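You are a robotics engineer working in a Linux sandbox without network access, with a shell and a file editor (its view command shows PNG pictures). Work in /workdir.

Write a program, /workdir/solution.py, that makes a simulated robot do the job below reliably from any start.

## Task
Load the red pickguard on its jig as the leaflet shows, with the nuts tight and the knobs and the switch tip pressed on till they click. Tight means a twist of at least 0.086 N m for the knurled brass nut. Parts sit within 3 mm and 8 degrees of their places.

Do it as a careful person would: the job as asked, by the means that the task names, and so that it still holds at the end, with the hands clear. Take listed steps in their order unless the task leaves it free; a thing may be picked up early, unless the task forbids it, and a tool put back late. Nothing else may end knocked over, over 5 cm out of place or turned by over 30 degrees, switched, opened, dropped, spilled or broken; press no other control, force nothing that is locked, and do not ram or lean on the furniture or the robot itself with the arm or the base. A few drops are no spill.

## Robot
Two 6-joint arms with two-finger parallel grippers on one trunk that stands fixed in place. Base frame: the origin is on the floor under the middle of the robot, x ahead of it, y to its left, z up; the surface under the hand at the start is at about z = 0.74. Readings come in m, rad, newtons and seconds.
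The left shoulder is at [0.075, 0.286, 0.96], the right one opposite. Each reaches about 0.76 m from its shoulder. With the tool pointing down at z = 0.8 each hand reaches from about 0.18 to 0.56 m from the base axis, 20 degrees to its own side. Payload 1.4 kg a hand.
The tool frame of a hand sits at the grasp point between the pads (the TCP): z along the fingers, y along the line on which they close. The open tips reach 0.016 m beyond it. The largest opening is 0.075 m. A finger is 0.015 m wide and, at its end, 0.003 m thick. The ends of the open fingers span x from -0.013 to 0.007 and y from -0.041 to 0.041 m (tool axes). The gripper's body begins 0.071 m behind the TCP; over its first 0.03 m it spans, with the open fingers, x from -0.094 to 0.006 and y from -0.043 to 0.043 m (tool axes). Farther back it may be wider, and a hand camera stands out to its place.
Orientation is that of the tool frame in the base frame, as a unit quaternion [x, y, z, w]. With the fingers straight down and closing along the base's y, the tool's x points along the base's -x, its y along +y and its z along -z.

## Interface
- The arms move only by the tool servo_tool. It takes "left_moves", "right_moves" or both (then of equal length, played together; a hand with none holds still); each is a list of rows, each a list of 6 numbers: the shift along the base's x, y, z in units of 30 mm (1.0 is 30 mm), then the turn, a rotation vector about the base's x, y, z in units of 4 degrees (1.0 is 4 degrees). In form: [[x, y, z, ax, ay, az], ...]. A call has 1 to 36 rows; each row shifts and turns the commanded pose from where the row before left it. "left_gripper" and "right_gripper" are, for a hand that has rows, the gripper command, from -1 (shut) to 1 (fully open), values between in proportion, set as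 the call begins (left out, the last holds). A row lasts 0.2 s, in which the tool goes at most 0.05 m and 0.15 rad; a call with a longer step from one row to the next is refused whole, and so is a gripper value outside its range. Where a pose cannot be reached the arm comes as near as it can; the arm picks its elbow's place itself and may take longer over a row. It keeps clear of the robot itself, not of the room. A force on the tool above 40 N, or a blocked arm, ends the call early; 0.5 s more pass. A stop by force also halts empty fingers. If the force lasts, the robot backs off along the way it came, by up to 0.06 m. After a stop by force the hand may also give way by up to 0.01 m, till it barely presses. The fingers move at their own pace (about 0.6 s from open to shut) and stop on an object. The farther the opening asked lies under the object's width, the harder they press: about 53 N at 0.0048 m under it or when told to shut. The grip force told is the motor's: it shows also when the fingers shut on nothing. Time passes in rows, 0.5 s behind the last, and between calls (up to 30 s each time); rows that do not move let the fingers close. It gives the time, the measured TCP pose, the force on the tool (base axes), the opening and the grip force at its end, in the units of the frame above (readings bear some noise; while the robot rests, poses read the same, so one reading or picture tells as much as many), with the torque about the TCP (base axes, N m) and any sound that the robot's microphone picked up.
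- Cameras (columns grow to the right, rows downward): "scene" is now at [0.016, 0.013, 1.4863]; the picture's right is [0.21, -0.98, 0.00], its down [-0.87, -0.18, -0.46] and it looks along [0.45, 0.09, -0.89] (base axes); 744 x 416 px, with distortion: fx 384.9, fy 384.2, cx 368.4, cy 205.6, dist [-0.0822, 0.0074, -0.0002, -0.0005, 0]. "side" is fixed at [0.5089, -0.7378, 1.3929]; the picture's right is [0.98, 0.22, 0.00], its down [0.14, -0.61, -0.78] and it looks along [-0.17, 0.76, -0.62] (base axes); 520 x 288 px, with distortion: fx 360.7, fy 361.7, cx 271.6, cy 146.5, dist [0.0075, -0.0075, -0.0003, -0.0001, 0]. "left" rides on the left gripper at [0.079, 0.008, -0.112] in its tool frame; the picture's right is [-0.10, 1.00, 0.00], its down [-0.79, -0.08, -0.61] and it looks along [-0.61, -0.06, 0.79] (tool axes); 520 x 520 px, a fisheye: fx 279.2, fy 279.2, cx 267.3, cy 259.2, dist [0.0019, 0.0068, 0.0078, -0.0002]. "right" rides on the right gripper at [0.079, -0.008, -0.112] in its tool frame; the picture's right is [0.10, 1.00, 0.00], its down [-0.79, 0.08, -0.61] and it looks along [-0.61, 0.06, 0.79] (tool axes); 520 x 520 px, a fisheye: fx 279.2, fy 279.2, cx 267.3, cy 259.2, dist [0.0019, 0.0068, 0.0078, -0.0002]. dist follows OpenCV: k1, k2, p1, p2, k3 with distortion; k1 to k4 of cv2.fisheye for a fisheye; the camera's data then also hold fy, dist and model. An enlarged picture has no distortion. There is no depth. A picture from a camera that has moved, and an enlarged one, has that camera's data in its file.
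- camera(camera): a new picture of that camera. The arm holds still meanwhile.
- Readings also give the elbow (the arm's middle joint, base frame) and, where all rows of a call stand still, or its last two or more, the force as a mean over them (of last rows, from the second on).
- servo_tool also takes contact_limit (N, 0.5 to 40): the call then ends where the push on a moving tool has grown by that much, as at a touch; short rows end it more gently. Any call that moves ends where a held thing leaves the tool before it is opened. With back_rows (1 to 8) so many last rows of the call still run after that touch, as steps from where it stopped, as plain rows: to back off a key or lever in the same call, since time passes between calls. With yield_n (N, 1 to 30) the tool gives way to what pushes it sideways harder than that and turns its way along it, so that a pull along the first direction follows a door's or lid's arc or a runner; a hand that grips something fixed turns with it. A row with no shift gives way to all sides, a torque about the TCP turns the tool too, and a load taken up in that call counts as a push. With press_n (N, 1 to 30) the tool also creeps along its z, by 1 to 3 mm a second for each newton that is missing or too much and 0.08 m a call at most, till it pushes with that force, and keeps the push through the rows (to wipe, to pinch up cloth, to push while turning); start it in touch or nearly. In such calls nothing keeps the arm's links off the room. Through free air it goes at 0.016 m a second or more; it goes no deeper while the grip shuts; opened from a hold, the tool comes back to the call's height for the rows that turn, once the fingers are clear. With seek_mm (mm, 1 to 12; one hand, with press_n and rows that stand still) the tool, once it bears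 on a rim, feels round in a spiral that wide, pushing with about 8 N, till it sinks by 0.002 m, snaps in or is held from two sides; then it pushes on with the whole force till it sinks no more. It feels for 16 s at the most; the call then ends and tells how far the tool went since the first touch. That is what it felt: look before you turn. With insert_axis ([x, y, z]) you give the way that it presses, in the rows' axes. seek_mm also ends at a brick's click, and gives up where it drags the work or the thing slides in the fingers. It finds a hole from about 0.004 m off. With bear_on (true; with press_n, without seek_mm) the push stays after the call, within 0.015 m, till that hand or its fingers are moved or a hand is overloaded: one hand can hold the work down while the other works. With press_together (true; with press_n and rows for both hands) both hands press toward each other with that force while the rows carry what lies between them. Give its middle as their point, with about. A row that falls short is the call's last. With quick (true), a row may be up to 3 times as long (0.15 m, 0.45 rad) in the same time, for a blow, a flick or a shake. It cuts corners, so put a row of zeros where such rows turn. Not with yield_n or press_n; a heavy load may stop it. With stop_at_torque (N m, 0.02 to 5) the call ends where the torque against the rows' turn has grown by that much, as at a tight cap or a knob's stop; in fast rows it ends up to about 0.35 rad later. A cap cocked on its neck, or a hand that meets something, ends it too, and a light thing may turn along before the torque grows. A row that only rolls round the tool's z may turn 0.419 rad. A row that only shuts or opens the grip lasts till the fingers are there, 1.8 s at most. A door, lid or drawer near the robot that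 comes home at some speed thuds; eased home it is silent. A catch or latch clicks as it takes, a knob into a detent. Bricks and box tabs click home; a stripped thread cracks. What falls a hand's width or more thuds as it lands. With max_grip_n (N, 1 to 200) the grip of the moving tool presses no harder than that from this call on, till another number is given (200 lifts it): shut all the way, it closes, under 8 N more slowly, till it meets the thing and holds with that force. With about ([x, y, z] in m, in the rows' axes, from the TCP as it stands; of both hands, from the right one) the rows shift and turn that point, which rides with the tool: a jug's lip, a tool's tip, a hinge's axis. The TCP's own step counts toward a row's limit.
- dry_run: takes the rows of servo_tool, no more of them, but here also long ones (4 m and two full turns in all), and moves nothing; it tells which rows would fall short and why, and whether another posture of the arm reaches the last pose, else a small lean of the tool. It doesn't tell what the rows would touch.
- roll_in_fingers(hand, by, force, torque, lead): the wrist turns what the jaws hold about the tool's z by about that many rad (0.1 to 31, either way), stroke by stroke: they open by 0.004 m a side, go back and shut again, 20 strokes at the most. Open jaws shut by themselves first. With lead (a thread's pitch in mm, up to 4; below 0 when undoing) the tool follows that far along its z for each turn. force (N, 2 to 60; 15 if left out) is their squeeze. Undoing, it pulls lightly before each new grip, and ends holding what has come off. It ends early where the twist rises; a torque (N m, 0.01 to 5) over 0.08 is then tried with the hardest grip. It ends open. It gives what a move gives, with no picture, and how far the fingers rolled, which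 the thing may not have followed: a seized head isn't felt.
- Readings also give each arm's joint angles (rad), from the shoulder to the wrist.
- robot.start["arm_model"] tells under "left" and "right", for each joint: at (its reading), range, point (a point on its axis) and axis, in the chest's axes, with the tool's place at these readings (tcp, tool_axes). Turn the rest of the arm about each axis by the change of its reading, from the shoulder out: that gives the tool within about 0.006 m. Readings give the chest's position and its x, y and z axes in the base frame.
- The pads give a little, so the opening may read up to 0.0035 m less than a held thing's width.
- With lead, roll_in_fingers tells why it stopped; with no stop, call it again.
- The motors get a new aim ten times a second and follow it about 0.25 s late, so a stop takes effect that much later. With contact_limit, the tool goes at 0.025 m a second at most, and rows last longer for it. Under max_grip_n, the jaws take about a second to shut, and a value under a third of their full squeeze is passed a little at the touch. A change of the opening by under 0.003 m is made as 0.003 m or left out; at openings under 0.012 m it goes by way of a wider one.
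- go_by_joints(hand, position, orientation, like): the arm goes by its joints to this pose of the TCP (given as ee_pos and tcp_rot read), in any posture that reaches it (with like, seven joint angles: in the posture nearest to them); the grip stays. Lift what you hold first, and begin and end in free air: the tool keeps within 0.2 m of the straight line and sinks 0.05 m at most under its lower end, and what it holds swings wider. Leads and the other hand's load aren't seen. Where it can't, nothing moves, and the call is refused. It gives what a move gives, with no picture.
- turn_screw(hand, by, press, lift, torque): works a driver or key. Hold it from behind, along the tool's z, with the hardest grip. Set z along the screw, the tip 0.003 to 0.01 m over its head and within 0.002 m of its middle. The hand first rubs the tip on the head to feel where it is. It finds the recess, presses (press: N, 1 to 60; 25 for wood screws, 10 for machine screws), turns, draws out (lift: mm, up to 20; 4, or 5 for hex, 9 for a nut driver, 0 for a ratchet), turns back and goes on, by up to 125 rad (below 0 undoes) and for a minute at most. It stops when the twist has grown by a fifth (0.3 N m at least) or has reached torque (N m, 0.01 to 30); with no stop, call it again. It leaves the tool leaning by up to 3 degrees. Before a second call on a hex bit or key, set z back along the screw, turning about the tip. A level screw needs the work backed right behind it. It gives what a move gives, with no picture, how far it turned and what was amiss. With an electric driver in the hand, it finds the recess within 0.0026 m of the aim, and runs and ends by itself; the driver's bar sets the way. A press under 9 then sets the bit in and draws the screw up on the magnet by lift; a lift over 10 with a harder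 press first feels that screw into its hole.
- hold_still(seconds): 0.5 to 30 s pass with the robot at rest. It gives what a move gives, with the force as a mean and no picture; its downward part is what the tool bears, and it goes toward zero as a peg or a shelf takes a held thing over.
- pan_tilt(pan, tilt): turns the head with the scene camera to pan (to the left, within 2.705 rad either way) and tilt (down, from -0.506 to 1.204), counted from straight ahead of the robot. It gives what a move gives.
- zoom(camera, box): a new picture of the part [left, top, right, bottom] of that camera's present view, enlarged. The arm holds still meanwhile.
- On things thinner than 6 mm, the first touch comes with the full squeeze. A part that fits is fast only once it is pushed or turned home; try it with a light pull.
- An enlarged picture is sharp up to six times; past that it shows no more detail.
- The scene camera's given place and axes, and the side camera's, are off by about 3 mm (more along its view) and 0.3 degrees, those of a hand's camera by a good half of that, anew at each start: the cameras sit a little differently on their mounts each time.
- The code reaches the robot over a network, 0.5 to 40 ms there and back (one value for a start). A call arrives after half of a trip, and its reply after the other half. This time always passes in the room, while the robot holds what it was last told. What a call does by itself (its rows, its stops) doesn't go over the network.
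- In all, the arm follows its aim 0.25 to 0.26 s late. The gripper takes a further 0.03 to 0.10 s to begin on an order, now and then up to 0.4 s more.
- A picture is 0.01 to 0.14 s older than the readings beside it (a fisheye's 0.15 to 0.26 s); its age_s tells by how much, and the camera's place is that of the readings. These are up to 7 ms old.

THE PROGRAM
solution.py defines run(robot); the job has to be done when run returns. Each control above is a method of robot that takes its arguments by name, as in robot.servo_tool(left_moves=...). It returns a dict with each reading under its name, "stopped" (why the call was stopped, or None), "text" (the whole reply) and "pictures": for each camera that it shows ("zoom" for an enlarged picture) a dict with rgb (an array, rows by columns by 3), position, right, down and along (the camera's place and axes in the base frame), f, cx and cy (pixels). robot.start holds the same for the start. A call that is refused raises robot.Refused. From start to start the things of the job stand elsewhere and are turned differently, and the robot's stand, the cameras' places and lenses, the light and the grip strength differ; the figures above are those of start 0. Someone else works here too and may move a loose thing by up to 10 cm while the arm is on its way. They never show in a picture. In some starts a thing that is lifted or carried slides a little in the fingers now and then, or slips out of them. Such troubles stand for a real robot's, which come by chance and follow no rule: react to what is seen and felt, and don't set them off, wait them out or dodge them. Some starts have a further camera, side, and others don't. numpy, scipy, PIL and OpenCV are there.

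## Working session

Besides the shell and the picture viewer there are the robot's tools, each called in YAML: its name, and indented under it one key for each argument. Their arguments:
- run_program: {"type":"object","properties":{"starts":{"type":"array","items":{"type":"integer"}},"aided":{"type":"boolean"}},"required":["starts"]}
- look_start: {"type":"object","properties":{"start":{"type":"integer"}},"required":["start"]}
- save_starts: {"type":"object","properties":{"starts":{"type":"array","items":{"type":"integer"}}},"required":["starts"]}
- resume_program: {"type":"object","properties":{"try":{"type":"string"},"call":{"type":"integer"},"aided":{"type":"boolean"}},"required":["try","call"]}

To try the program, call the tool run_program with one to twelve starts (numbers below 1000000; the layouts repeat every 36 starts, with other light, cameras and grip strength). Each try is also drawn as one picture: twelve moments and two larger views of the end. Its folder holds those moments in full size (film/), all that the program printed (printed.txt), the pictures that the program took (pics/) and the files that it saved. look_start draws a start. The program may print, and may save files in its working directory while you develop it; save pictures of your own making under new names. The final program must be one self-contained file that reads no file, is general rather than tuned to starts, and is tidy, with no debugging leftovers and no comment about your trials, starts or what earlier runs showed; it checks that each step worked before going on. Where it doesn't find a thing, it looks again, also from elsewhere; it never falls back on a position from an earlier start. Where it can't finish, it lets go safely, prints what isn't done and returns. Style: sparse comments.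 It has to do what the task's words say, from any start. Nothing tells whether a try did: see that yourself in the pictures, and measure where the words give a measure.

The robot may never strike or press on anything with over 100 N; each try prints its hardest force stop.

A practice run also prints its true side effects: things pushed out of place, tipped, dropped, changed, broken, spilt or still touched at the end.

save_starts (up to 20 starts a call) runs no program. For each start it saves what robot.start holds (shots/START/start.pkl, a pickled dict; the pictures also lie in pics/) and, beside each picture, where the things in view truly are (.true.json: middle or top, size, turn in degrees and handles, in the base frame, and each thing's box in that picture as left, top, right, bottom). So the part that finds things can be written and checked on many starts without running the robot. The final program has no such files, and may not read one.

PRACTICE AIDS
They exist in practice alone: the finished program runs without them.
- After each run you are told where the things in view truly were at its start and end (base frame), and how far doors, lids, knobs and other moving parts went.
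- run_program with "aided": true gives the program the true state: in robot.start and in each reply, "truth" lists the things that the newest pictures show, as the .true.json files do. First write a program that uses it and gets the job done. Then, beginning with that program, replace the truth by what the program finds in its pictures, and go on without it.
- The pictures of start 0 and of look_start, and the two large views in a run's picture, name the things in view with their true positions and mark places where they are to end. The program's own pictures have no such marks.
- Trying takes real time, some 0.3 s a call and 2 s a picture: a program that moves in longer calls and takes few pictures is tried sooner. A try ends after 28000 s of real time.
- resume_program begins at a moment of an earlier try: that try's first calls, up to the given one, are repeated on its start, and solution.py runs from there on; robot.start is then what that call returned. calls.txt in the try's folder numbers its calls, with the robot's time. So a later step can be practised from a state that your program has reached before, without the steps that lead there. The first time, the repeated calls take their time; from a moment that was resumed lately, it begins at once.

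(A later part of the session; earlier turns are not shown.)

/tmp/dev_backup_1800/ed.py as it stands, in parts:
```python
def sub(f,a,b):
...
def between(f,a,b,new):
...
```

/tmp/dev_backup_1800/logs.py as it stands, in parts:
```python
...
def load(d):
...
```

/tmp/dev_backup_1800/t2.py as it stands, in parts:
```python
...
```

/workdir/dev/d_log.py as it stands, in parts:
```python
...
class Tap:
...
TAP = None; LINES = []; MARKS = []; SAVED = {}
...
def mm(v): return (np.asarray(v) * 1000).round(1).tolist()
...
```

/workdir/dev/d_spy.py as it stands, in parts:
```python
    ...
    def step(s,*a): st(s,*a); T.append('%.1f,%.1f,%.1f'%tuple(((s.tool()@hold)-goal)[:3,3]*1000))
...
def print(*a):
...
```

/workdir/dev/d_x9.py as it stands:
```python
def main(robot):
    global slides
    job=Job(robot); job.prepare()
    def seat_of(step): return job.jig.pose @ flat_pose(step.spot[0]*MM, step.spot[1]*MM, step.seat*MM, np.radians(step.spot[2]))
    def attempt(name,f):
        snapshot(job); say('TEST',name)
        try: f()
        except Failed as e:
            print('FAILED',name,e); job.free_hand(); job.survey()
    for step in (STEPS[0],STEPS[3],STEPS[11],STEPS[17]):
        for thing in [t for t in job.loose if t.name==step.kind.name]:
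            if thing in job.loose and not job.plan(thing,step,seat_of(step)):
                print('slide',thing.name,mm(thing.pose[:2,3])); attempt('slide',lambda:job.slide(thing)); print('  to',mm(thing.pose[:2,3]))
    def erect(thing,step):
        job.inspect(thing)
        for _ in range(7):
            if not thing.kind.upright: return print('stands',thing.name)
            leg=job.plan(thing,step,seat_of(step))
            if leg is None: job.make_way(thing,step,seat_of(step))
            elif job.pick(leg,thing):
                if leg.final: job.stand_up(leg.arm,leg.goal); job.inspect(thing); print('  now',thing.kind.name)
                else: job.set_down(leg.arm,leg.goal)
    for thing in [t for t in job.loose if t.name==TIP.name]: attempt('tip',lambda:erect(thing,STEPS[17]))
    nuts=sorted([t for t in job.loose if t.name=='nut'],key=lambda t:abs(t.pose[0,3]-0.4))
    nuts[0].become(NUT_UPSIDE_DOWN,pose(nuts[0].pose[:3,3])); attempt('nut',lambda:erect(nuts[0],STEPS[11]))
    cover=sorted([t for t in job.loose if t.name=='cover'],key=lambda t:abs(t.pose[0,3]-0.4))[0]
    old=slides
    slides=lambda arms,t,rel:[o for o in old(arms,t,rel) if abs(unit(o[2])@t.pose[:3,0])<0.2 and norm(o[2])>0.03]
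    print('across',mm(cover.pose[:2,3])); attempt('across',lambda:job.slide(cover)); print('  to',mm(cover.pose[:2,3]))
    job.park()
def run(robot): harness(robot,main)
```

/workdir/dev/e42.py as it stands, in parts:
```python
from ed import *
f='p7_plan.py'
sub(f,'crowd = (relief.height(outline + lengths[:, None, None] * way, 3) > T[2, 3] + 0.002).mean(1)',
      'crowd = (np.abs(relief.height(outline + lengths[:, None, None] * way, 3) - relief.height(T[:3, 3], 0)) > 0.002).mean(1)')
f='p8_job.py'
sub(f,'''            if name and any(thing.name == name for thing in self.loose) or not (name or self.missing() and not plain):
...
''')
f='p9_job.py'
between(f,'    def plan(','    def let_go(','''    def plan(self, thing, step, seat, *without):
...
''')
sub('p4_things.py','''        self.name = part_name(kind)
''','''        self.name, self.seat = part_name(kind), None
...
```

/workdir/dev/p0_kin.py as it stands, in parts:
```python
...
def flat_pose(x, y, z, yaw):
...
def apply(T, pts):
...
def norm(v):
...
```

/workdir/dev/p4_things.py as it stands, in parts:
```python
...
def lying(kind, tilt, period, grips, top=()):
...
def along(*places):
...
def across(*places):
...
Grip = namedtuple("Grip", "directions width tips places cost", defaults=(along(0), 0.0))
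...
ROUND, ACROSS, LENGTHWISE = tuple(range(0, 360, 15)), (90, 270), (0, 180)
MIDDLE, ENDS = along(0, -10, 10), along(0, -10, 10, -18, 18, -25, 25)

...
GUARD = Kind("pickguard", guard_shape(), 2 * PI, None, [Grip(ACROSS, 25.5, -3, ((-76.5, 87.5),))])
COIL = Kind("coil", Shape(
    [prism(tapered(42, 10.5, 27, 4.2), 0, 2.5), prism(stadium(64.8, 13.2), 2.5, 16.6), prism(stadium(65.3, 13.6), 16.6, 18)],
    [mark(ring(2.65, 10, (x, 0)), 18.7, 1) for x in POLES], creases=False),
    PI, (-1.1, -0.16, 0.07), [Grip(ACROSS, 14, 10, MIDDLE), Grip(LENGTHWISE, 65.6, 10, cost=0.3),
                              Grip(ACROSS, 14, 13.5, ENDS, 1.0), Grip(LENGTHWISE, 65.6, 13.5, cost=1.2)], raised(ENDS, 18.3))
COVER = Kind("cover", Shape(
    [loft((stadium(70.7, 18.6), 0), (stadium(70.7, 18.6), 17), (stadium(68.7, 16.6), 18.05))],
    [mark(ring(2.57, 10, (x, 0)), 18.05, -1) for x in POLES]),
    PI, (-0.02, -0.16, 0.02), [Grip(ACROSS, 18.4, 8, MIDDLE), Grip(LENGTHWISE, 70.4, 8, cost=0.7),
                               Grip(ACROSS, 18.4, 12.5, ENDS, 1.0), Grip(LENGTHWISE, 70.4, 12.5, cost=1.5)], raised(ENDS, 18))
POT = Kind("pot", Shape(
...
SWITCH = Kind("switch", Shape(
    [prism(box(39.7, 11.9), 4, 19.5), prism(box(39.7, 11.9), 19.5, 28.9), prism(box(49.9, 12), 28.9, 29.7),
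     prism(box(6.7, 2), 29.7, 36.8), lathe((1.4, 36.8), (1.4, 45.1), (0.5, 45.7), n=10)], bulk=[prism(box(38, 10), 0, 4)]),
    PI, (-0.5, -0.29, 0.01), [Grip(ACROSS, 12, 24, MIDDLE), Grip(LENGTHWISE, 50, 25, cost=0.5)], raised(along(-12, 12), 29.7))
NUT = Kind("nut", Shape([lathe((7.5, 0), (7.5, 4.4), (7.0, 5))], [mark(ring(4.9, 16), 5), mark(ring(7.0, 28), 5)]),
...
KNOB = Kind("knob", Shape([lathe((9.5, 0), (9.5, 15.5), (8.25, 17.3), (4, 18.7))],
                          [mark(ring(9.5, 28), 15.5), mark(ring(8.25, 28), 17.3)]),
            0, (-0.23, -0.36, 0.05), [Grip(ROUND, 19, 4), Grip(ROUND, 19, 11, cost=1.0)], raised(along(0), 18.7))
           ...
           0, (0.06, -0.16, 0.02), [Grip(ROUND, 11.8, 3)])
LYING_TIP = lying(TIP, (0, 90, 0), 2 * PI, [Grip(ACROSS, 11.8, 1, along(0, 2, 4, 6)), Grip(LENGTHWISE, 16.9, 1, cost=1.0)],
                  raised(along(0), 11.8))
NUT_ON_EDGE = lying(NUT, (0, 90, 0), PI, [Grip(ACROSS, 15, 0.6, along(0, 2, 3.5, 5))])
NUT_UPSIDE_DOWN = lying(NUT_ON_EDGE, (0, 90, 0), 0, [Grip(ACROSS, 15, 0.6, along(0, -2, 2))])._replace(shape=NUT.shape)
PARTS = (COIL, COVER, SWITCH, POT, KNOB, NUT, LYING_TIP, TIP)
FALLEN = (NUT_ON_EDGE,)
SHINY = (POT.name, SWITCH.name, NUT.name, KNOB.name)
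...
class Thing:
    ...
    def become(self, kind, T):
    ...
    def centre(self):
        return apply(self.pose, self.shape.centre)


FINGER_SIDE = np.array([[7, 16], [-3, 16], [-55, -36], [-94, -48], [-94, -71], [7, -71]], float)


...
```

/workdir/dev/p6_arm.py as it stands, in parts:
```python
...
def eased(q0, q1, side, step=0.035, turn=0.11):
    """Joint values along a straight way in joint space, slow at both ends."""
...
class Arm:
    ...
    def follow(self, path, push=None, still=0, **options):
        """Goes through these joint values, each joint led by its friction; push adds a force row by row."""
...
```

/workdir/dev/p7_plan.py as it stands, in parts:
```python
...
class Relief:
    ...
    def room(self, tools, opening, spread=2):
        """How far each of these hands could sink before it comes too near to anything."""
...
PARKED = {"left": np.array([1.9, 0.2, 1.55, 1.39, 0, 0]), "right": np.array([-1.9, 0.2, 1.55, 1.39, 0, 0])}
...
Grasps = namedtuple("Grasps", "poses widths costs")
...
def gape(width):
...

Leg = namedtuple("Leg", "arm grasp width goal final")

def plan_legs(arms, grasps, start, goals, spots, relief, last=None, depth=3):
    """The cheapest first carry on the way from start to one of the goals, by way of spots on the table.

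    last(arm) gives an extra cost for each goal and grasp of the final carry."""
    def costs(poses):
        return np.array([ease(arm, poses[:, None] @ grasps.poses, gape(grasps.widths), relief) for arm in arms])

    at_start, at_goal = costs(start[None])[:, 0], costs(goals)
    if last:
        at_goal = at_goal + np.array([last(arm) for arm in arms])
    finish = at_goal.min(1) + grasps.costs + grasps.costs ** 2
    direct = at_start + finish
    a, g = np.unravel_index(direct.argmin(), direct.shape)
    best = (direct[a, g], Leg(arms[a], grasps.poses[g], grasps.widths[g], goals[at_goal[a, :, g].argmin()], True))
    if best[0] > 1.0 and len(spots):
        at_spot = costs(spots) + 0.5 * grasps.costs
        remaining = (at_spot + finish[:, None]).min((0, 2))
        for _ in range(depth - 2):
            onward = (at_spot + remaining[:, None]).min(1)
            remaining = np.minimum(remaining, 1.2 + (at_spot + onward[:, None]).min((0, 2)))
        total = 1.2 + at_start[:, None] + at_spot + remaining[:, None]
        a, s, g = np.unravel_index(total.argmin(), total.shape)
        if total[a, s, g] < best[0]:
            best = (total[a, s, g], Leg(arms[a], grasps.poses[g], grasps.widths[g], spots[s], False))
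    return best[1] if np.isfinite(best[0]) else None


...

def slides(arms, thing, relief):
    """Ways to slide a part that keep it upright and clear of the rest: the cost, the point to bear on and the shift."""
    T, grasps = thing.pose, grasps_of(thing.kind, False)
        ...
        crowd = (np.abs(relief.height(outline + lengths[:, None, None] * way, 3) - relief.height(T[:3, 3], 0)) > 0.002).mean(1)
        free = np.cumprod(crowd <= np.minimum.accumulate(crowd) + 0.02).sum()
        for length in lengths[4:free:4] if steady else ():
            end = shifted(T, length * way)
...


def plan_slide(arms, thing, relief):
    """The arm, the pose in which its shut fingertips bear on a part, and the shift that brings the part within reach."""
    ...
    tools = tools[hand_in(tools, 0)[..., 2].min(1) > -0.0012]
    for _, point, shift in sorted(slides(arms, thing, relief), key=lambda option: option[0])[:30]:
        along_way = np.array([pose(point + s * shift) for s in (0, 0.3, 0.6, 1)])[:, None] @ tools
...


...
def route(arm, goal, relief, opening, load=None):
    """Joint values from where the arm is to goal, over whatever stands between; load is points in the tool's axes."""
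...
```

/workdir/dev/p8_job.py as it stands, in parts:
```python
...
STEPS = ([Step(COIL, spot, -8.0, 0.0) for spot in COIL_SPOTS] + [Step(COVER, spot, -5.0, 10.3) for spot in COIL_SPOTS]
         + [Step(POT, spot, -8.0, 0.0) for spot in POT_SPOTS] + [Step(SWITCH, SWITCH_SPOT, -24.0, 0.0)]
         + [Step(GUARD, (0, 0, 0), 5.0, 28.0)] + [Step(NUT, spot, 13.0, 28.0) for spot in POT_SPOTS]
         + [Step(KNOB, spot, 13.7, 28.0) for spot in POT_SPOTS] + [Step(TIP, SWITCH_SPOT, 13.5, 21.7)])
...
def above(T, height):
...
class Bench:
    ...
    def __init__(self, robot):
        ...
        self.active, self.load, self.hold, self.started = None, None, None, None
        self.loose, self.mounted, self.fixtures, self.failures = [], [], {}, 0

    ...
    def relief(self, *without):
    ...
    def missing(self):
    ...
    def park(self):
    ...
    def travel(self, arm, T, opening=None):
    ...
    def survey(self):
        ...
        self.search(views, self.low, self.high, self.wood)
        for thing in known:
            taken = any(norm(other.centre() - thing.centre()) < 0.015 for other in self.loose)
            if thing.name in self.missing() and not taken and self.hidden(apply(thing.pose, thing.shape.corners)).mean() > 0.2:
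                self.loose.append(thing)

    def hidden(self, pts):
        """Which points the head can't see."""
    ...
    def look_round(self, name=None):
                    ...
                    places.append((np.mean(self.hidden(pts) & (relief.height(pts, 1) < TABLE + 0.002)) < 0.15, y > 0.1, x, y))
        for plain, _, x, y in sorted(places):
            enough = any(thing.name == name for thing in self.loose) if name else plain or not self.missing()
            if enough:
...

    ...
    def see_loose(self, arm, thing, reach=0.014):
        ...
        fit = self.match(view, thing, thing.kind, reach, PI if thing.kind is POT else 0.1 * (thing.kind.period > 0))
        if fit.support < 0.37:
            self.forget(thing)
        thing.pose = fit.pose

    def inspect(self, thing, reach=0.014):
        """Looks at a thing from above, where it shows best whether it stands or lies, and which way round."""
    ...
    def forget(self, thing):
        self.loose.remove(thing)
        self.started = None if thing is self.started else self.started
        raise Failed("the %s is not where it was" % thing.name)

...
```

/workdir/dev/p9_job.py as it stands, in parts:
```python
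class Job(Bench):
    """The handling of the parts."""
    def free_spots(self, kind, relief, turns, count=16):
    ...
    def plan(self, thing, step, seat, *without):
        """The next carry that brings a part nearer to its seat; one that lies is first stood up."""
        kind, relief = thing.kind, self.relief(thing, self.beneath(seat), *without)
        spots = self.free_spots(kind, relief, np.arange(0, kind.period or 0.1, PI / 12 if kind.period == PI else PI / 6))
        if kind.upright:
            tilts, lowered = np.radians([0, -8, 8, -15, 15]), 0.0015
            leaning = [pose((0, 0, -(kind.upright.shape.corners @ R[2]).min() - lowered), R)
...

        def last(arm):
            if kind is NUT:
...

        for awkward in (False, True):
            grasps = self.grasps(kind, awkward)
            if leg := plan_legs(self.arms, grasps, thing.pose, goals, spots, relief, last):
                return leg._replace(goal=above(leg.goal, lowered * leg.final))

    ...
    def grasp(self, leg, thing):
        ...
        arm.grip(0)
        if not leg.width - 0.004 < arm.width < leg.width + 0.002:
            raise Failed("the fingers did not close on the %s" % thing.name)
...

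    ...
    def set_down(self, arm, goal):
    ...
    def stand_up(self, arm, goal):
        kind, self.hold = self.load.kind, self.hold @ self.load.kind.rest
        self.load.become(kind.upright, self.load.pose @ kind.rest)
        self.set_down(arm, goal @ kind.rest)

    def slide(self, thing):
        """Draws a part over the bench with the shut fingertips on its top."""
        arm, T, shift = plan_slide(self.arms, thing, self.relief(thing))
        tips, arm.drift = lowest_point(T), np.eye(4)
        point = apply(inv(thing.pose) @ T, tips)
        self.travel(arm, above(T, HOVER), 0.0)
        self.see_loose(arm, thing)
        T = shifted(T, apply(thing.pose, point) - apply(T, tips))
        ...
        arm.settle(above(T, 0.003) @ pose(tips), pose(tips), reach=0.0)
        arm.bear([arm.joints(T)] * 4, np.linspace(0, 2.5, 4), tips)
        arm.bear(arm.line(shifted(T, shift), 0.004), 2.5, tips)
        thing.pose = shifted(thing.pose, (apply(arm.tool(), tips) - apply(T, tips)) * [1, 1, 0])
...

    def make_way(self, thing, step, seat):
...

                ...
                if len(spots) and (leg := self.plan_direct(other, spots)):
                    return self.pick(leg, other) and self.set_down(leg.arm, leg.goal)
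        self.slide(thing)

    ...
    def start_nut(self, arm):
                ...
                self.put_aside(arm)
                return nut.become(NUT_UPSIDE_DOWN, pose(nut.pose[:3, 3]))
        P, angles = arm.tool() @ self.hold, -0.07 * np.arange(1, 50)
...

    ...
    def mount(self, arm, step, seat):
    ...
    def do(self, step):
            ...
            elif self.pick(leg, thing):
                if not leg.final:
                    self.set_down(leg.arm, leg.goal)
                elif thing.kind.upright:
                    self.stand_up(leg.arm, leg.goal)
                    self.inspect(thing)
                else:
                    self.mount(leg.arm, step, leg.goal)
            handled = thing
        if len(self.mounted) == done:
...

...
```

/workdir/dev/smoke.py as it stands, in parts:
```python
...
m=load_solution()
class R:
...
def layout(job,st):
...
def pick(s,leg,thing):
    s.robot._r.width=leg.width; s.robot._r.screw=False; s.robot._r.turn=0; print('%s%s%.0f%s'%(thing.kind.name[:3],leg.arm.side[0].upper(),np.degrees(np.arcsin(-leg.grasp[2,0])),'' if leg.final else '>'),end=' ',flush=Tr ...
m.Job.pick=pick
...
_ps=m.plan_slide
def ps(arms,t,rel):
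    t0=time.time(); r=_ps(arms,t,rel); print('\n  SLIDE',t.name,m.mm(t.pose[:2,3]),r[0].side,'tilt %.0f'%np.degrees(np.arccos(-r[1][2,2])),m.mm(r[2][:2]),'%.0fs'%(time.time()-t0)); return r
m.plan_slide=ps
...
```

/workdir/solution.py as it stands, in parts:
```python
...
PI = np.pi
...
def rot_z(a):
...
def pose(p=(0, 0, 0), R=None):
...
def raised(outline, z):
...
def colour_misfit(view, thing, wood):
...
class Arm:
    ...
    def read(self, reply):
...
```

```bash
cd /workdir/dev && cat > mk.sh <<'EOF'
#!/bin/bash
cd /workdir/dev; cat p[0-9]*.py "$@" > ../solution.py
[ $# -gt 0 ] && sed -i 's/^                return thing$/                thing.merit = merit; return thing/' ../solution.py
python -c "import ast;ast.parse(open('/workdir/solution.py').read())"
EOF
cat > e43.py <<'EOF'
from ed import *
f='p4_things.py'
sub(f,'MIDDLE, ENDS =','ASKEW = (60, 75, 105, 120, 240, 255, 285, 300)\nMIDDLE, ENDS =')
sub(f,'''Grip(LENGTHWISE, 65.6, 13.5, cost=1.2)], raised(ENDS, 18.3))''','''Grip(LENGTHWISE, 65.6, 13.5, cost=1.2),
                              Grip(ASKEW, 21, 13, ENDS, 2.0)], raised(ENDS, 18.3))''')
sub(f,'''Grip(LENGTHWISE, 70.4, 12.5, cost=1.5)], raised(ENDS, 18))''','''Grip(LENGTHWISE, 70.4, 12.5, cost=1.5),
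                               Grip(ASKEW, 26, 12, ENDS, 2.0)], raised(ENDS, 18))''')
sub(f,'Grip(LENGTHWISE, 50, 25, cost=0.5)], raised(along(-12, 12), 29.7))','Grip(LENGTHWISE, 50, 25, cost=0.5),\n                             Grip(ASKEW, 19, 24, along(0, -14, 14), 2.0)], raised(along(-12, 12), 29.7))')
sub(f,'''Grip(LENGTHWISE, 16.9, 1, cost=1.0)],
                  raised(along(0), 11.8))''','''Grip(LENGTHWISE, 16.9, 1, cost=1.0),
                                              Grip(ROUND, 18.5, 1, cost=2.0)], raised(along(0), 11.8))''')
sub(f,'[Grip(ACROSS, 15, 0.6, along(0, 2, 3.5, 5))]','[Grip(ACROSS, 15, 0.6, along(0, 4.4, 5))]')
sub(f,'[Grip(ACROSS, 15, 0.6, along(0, -2, 2))]','[Grip(ACROSS, 15, 0.6, along(0, 1)), Grip(ROUND, 15, 0.6, cost=0.3)]')
f='p7_plan.py'
sub(f,'''    at_start, at_goal = costs(start[None])[:, 0], costs(goals)
    if last:
        at_goal = at_goal + np.array([last(arm) for arm in arms])
''','''    at_start = costs(start[None])[:, 0]
    if not np.isfinite(at_start).any():
        return None
    useful = np.isfinite(at_start).any(0) | (grasps.costs < 1.2)
    at_start, grasps = at_start[:, useful], Grasps(*(column[useful] for column in grasps))
    at_goal = costs(goals) + (np.array([last(arm, grasps) for arm in arms]) if last else 0)
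''')
sub(f,'last(arm) gives','last(arm, grasps) gives')
sub(f,'Leg = namedtuple("Leg", "arm grasp width goal final")','Leg = namedtuple("Leg", "arm grasp width cost goal final")')
sub(f,'Leg(arms[a], grasps.poses[g], grasps.widths[g], goals[','Leg(arms[a], *(column[g] for column in grasps), goals[')
sub(f,'Leg(arms[a], grasps.poses[g], grasps.widths[g], spots[s]','Leg(arms[a], *(column[g] for column in grasps), spots[s]')
sub(f,'def slides(arms, thing, relief):','def slides(arms, thing, relief, edge):')
sub(f,'''        free = np.cumprod(crowd <= np.minimum.accumulate(crowd) + 0.02).sum()
''','''        inside = T[0, 3] + lengths * way[0] > min(edge + 0.05, T[0, 3]) - 0.001
        free = np.cumprod(inside & (crowd <= np.minimum.accumulate(crowd) + 0.02)).sum()
''')
sub(f,'def plan_slide(arms, thing, relief):','def plan_slide(arms, thing, relief, edge):')
sub(f,'slides(arms, thing, relief), key','slides(arms, thing, relief, edge), key')
f='p9_job.py'
sub(f,'plan_slide(self.arms, thing, self.relief(thing))','plan_slide(self.arms, thing, self.relief(thing), self.low[0])')
sub(f,'def last(arm):','def last(arm, grasps):')
sub(f,'''            grasps = self.grasps(kind, awkward)
            if leg := plan_legs(self.arms, grasps, thing.pose''','''            if leg := plan_legs(self.arms, self.grasps(kind, awkward), thing.pose''')
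sub(f,'''        spots = self.free_spots(kind, relief, np.arange(0, kind.period or 0.1, PI / 12 if kind.period == PI else PI / 6))
''','''        span = 2 * PI if kind.upright else kind.period or 0.1
        spots = self.free_spots(kind, relief, np.arange(0, span, max(span, PI) / 12))
''')
sub(f,'pose(nut.pose[:3, 3]))','pose(nut.pose[:3, 3], rot_z(PI)))')
sub(f,'if not leg.width - 0.004 < arm.width < leg.width + 0.002:','if not (leg.width - 0.004 if leg.cost < 2 else 0.008) < arm.width < leg.width + 0.003:')
sub(f,'np.linspace(0, 2.5, 4), tips)','np.linspace(0, 7, 4), tips)')
sub(f,'0.004), 2.5, tips)','0.004), 7.0, tips)')
sub(f,'''                if not leg.final:
                    self.set_down(leg.arm, leg.goal)
                elif thing.kind.upright:
                    self.stand_up(leg.arm, leg.goal)
                    self.inspect(thing)
                else:
                    self.mount(leg.arm, step, leg.goal)
''','''                if not leg.final:
                    self.carry_over(leg)
                elif thing.kind.upright:
                    self.stand_up(leg.arm, leg.goal)
                else:
                    self.mount(leg.arm, step, leg.goal)
''')
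sub(f,'''        self.set_down(arm, goal @ kind.rest)
''','''        self.set_down(arm, goal @ kind.rest)
        self.inspect(thing)

    def carry_over(self, leg):
        thing = self.load
        self.set_down(leg.arm, leg.goal)
        if leg.cost >= 1:
            self.inspect(thing, 0.025)
''')
sub(f,'''        kind, self.hold = self.load.kind, self.hold @ self.load.kind.rest
        self.load.become(kind.upright, self.load.pose @ kind.rest)
''','''        thing, kind, self.hold = self.load, self.load.kind, self.hold @ self.load.kind.rest
        thing.become(kind.upright, thing.pose @ kind.rest)
''')
sub(f,'return self.pick(leg, other) and self.set_down(leg.arm, leg.goal)','return self.pick(leg, other) and self.carry_over(leg)')
f='p8_job.py'
sub(f,'''            if fit.support < 0.37:
                self.forget(thing)
            thing.become(kind, fit.pose)
''','''            if fit.support < 0.37 or colour_misfit(view, Thing(kind, fit.pose), arm.wood) > 16:
                self.forget(thing)
            thing.become(kind, fit.pose)
''')
sub(f,'''        self.loose.remove(thing)
        self.started =''','''        self.loose.remove(thing)
        self.mirages += [thing] if thing.pose is thing.surveyed else []
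        self.started =''') if 0 else None
f='smoke.py'
sub(f,'def ps(arms,t,rel):','def ps(arms,t,rel,e):'); sub(f,'_ps(arms,t,rel)','_ps(arms,t,rel,e)')
sub(f,"'' if leg.final else '>')","('' if leg.final else '>')+'!'*int(leg.cost))")
EOF
python e43.py && ./mk.sh d_log.py d_spy.py d_main.py && python t22.py 032 0 2 6 11 17 2>&1 | cut -c1-260
```

```text
0 oil4.2 oil4.1 oil3.9 ver4.0 ver3.8 ver3.7 tch2.7 pot3.1 pot2.9 nob3.0 nob2.9 nob2.9 nut3.7 nut3.0 tip3.9 nut2.6 ['pot'] 
2 oil4.3 oil4.2 oil3.9 ver4.0 ver3.5 ver3.5 tch3.2 pot3.2 pot3.1 pot2.9 nob3.1 nob3.1 nob3.0 nut4.0 nut3.9 nut3.9 tip4.0 [] 
6 oil4.2 oil4.2 oil4.2 ver4.0 ver3.9 ver3.7 tch3.4 pot3.2 pot3.1 pot2.6 nob3.1 nob3.0 nob2.9 nut3.9 nut3.9 nut3.6 tip3.8 [] 
11 oil4.2 oil4.0 oil3.9 ver3.9 ver3.8 ver3.8 tch3.2 pot3.1 pot3.1 pot2.9 nob3.1 nob2.9 nob2.8 nut4.0 nut3.9 nut3.8 tip3.8 [] 
17 oil4.2 oil4.2 oil3.9 ver3.8 ver3.7 ver3.6 tch3.0 pot3.2 pot3.1 pot3.0 nob3.0 nob3.0 nob2.9 nut3.9 nut3.9 nut3.8 tip3.3 [] 
```

```bash
cd /workdir/dev && cat > e44.py <<'EOF'
from ed import *
f='p4_things.py'
sub(f,'FALLEN = (NUT_ON_EDGE,)','''FALLEN = (lying(COIL, (102, 0, 0), 2 * PI, [Grip(LENGTHWISE, 65.6, 3, across(-2, -4)), Grip(ACROSS, 19, 6, MIDDLE, 0.3)]),
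          lying(COVER, (90, 0, 0), 2 * PI, [Grip(LENGTHWISE, 70.4, 3, across(0, -3)), Grip(ACROSS, 18, 8, MIDDLE, 0.3)]),
          lying(SWITCH, (90, 0, 0), 2 * PI, [Grip(LENGTHWISE, 39.7, 1, across(10, 13))]),
          lying(KNOB, (0, 90, 0), 2 * PI, [Grip(ACROSS, 19, 3, along(0, 2, 4)), Grip(LENGTHWISE, 18.7, 4, cost=1.0)]),
          NUT_ON_EDGE)''')
sub('p9_job.py','np.radians([0, -8, 8, -15, 15])','np.radians([0, 8, 15, 24])')
f='p8_job.py'
sub(f,'self.loose, self.mounted, self.fixtures, self.failures = [], [], {}, 0','self.loose, self.mounted, self.fixtures, self.gone, self.failures = [], [], {}, [], 0')
sub(f,'''        self.loose.remove(thing)
        self.started =''','''        self.loose.remove(thing)
        self.gone.append(thing)
        self.started =''')
sub(f,'''        for thing in known:
            taken = any(norm(other.centre() - thing.centre()) < 0.015 for other in self.loose)
            if thing.name in self.missing() and not taken and self.hidden(apply(thing.pose, thing.shape.corners)).mean() > 0.2:
                self.loose.append(thing)
''','''        self.loose = [thing for thing in self.loose if thing.kind is GUARD or not thing.near(self.gone, 0.005)]
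        for thing in known:
            out_of_sight = self.hidden(apply(thing.pose, thing.shape.corners)).mean() > 0.2
            if out_of_sight and thing.name in self.missing() and not thing.near(self.loose, 0.015):
                self.loose.append(thing)
''')
sub(f,'''        for plain, _, x, y in sorted(places):
''','''        if name and self.gone and self.gone[-1].name == name:
            places.append((False, -1, *self.gone[-1].centre()[:2]))
        for plain, _, x, y in sorted(places):
''')
sub('p4_things.py','''        return apply(self.pose, self.shape.centre)
''','''        return apply(self.pose, self.shape.centre)

    def near(self, things, distance):
        return any(norm(thing.centre() - self.centre()) < distance for thing in things)
''')
f='d_x9.py'
sub(f,'pose(nuts[0].pose[:3,3])','pose(nuts[0].pose[:3,3],rot_z(PI))')
sub(f,'abs(t.pose[0,3]-0.4))\n    nuts','abs(t.pose[0,3]-0.4)+t.pose[1,3])\n    nuts')
sub(f,"job.stand_up(leg.arm,leg.goal); job.inspect(thing);","job.stand_up(leg.arm,leg.goal);")
sub(f,"job.set_down(leg.arm,leg.goal)","job.carry_over(leg)")
between(f,"    for step in (STEPS[0]","    def erect",'''    for step in (STEPS[0],STEPS[3],STEPS[11]):
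        for thing in [t for t in job.loose if t.name==step.kind.name]:
          for _ in range(2):
            leg=job.plan(thing,step,seat_of(step)) if thing in job.loose else 0
            if leg is None:
                print('slide',thing.name,mm(thing.pose[:2,3])); attempt('slide',lambda:job.slide(thing)); print('  to',mm(thing.pose[:2,3]))
            elif leg and leg.cost>=1 and not leg.final:
                print('fetch',thing.name,mm(thing.pose[:2,3]),leg.cost); attempt('fetch',lambda:job.pick(leg,thing) and job.carry_over(leg)); print('  to',mm(thing.pose[:2,3]))
''')
between(f,"    cover=sorted","    job.park()","")
EOF
python e44.py && ./mk.sh d_log.py d_spy.py d_main.py && (timeout 570 python smoke.py 0 2 6 8 > /tmp/s1.txt 2>&1 &  timeout 570 python smoke.py 11 15 17 > /tmp/s2.txt 2>&1; wait); cat /tmp/s1.txt /tmp/s2.txt | grep -oE "^==.*|[a-z]{3}[LR]-?[0-9]+>?!+|SLIDE.*|FAILED.*|Trouble.*|Error.*|cpu [0-9]+" | tr '\n' ' '
```

```text
== 0 SLIDE nut [170.0, -149.0] right tilt 45 [-0.0, -100.0] 5s SLIDE nut [194.8, -239.4] right tilt 24 [34.6, -20.0] 7s cpu 86 == 2 SLIDE cover [740.0, -95.0] right tilt 55 [-58.0, -15.5] 1s covR32>!! cpu 56 == 6 lyiR12>!! cpu 59 == 8 coiR42>!! cpu 47 == 11 coiR32>!! potR59>!! Trouble: the fingers did not close on the pot Trouble: there is no clear way for the right arm Trouble: there is no clear way for the right arm Trouble: there is no clear way for the right arm Trouble: there is no clear way for the right arm Trouble: there is no clear way for the right arm Trouble: there is no clear way for the right arm FAILED there is no clear way for the right arm cpu 122 == 15 SLIDE cover [719.0, -333.0] right tilt 45 [-50.0, 86.6] 1s cpu 48 == 17 SLIDE coil [777.0, -84.0] right tilt 65 [-96.6, -25.9] 1s coiR42>!! covR50>! cpu 58 
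```

```bash
cd /workdir/dev && cat > t41.py <<'EOF'
from smoke import *
st=11; m.TAP=m.Tap(R(st)); m.TAP._r.screw=False; m.LINES.append(''); job=m.Job(m.TAP)
for arm in job.arms: arm.follow(m.eased(arm.q,m.PARKED[arm.side],arm.side))
layout(job,st)
pot=max([t for t in job.loose if t.name=='pot'],key=lambda t:t.pose[0,3]); step=m.STEPS[6]
seat=job.jig.pose@m.flat_pose(step.spot[0]*m.MM,step.spot[1]*m.MM,step.seat*m.MM,np.radians(step.spot[2]))
leg=job.plan(pot,step,seat); arm=leg.arm; T=m.above(pot.pose@leg.grasp,m.HOVER); job.travel(arm,T,m.gape(leg.width))
print(arm.q.round(2).tolist(),m.mm(T[:3,3]),'leaflet',m.mm(job.fixtures['leaflet'].pose[:3,3]))
rel=job.relief()
for op in (0.0168,0.0198):
  print([m.mm(rel.room(T[None],op,s)[0]) for s in (1,2,4,8)])
  try: print(len(m.route(arm,m.PARKED['right'],rel,op)))
  except m.Failed as e: print(e)
EOF
python t41.py
```

```text
Traceback (most recent call last):
  File "/workdir/dev/t41.py", line 7, in <module>
    leg=job.plan(pot,step,seat); arm=leg.arm; T=m.above(pot.pose@leg.grasp,m.HOVER); job.travel(arm,T,m.gape(leg.width))
                                     ^^^^^^^
AttributeError: 'NoneType' object has no attribute 'arm'
```

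```bash
cd /workdir/dev; ls; wc -l p*.py; cat mk.sh
```

```text
arm.pkl
armfit.py
armfit2.py
ba.pkl
ba_all.pkl
ba_all.py
ba_guard.py
ba_jig.py
ba_part.py
d_log.py
d_main.py
d_spy.py
d_sw.py
d_truth.py
d_x1.py
d_x2.py
d_x3.py
d_x4.py
d_x5.py
d_x6.py
d_x7.py
d_x8.py
d_x9.py
det.pkl
e40.py
e41.py
e42.py
e43.py
e44.py
ed.py
fake.py
fg.py
kin0.py
last.py
lay
lf.py
lib.py
lib.sh
logs.py
mk.sh
mont.py
moves.pkl
p0_kin.py
p1_cam.py
p2_shape.py
p3_fit.py
p4_things.py
p5_find.py
p5_g_detect.py
p6_arm.py
p7_plan.py
p8_job.py
p9_job.py
p9z_run.py
res.py
sight.pkl
smoke.py
snap.py
sv.py
t1.py
t10.py
t11.py
t2.py
t20.py
t21.py
t22.py
t23.py
t24.py
t25.py
t26.py
t27.py
t28.py
t29.py
t3.py
t30.py
t31.py
t32.py
t33.py
t34.py
t35.py
t4.py
t40.py
t41.py
t5.py
t6.py
t7.py
t8.py
t9.py
t_kin.py
tr.sh
x1.py
x2.py
x3.py
x4.py
x5.py
x6.py
x7.py
x8.py
x_base.py
   142 p0_kin.py
    68 p1_cam.py
   141 p2_shape.py
   118 p3_fit.py
   171 p4_things.py
    53 p5_find.py
   127 p5_g_detect.py
   255 p6_arm.py
   264 p7_plan.py
   315 p8_job.py
   411 p9_job.py
    11 p9z_run.py
  2076 total
#!/bin/bash
cd /workdir/dev; cat p[0-9]*.py "$@" > ../solution.py
[ $# -gt 0 ] && sed -i 's/^                return thing$/                thing.merit = merit; return thing/' ../solution.py
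python -c "import ast;ast.parse(open('/workdir/solution.py').read())"
```

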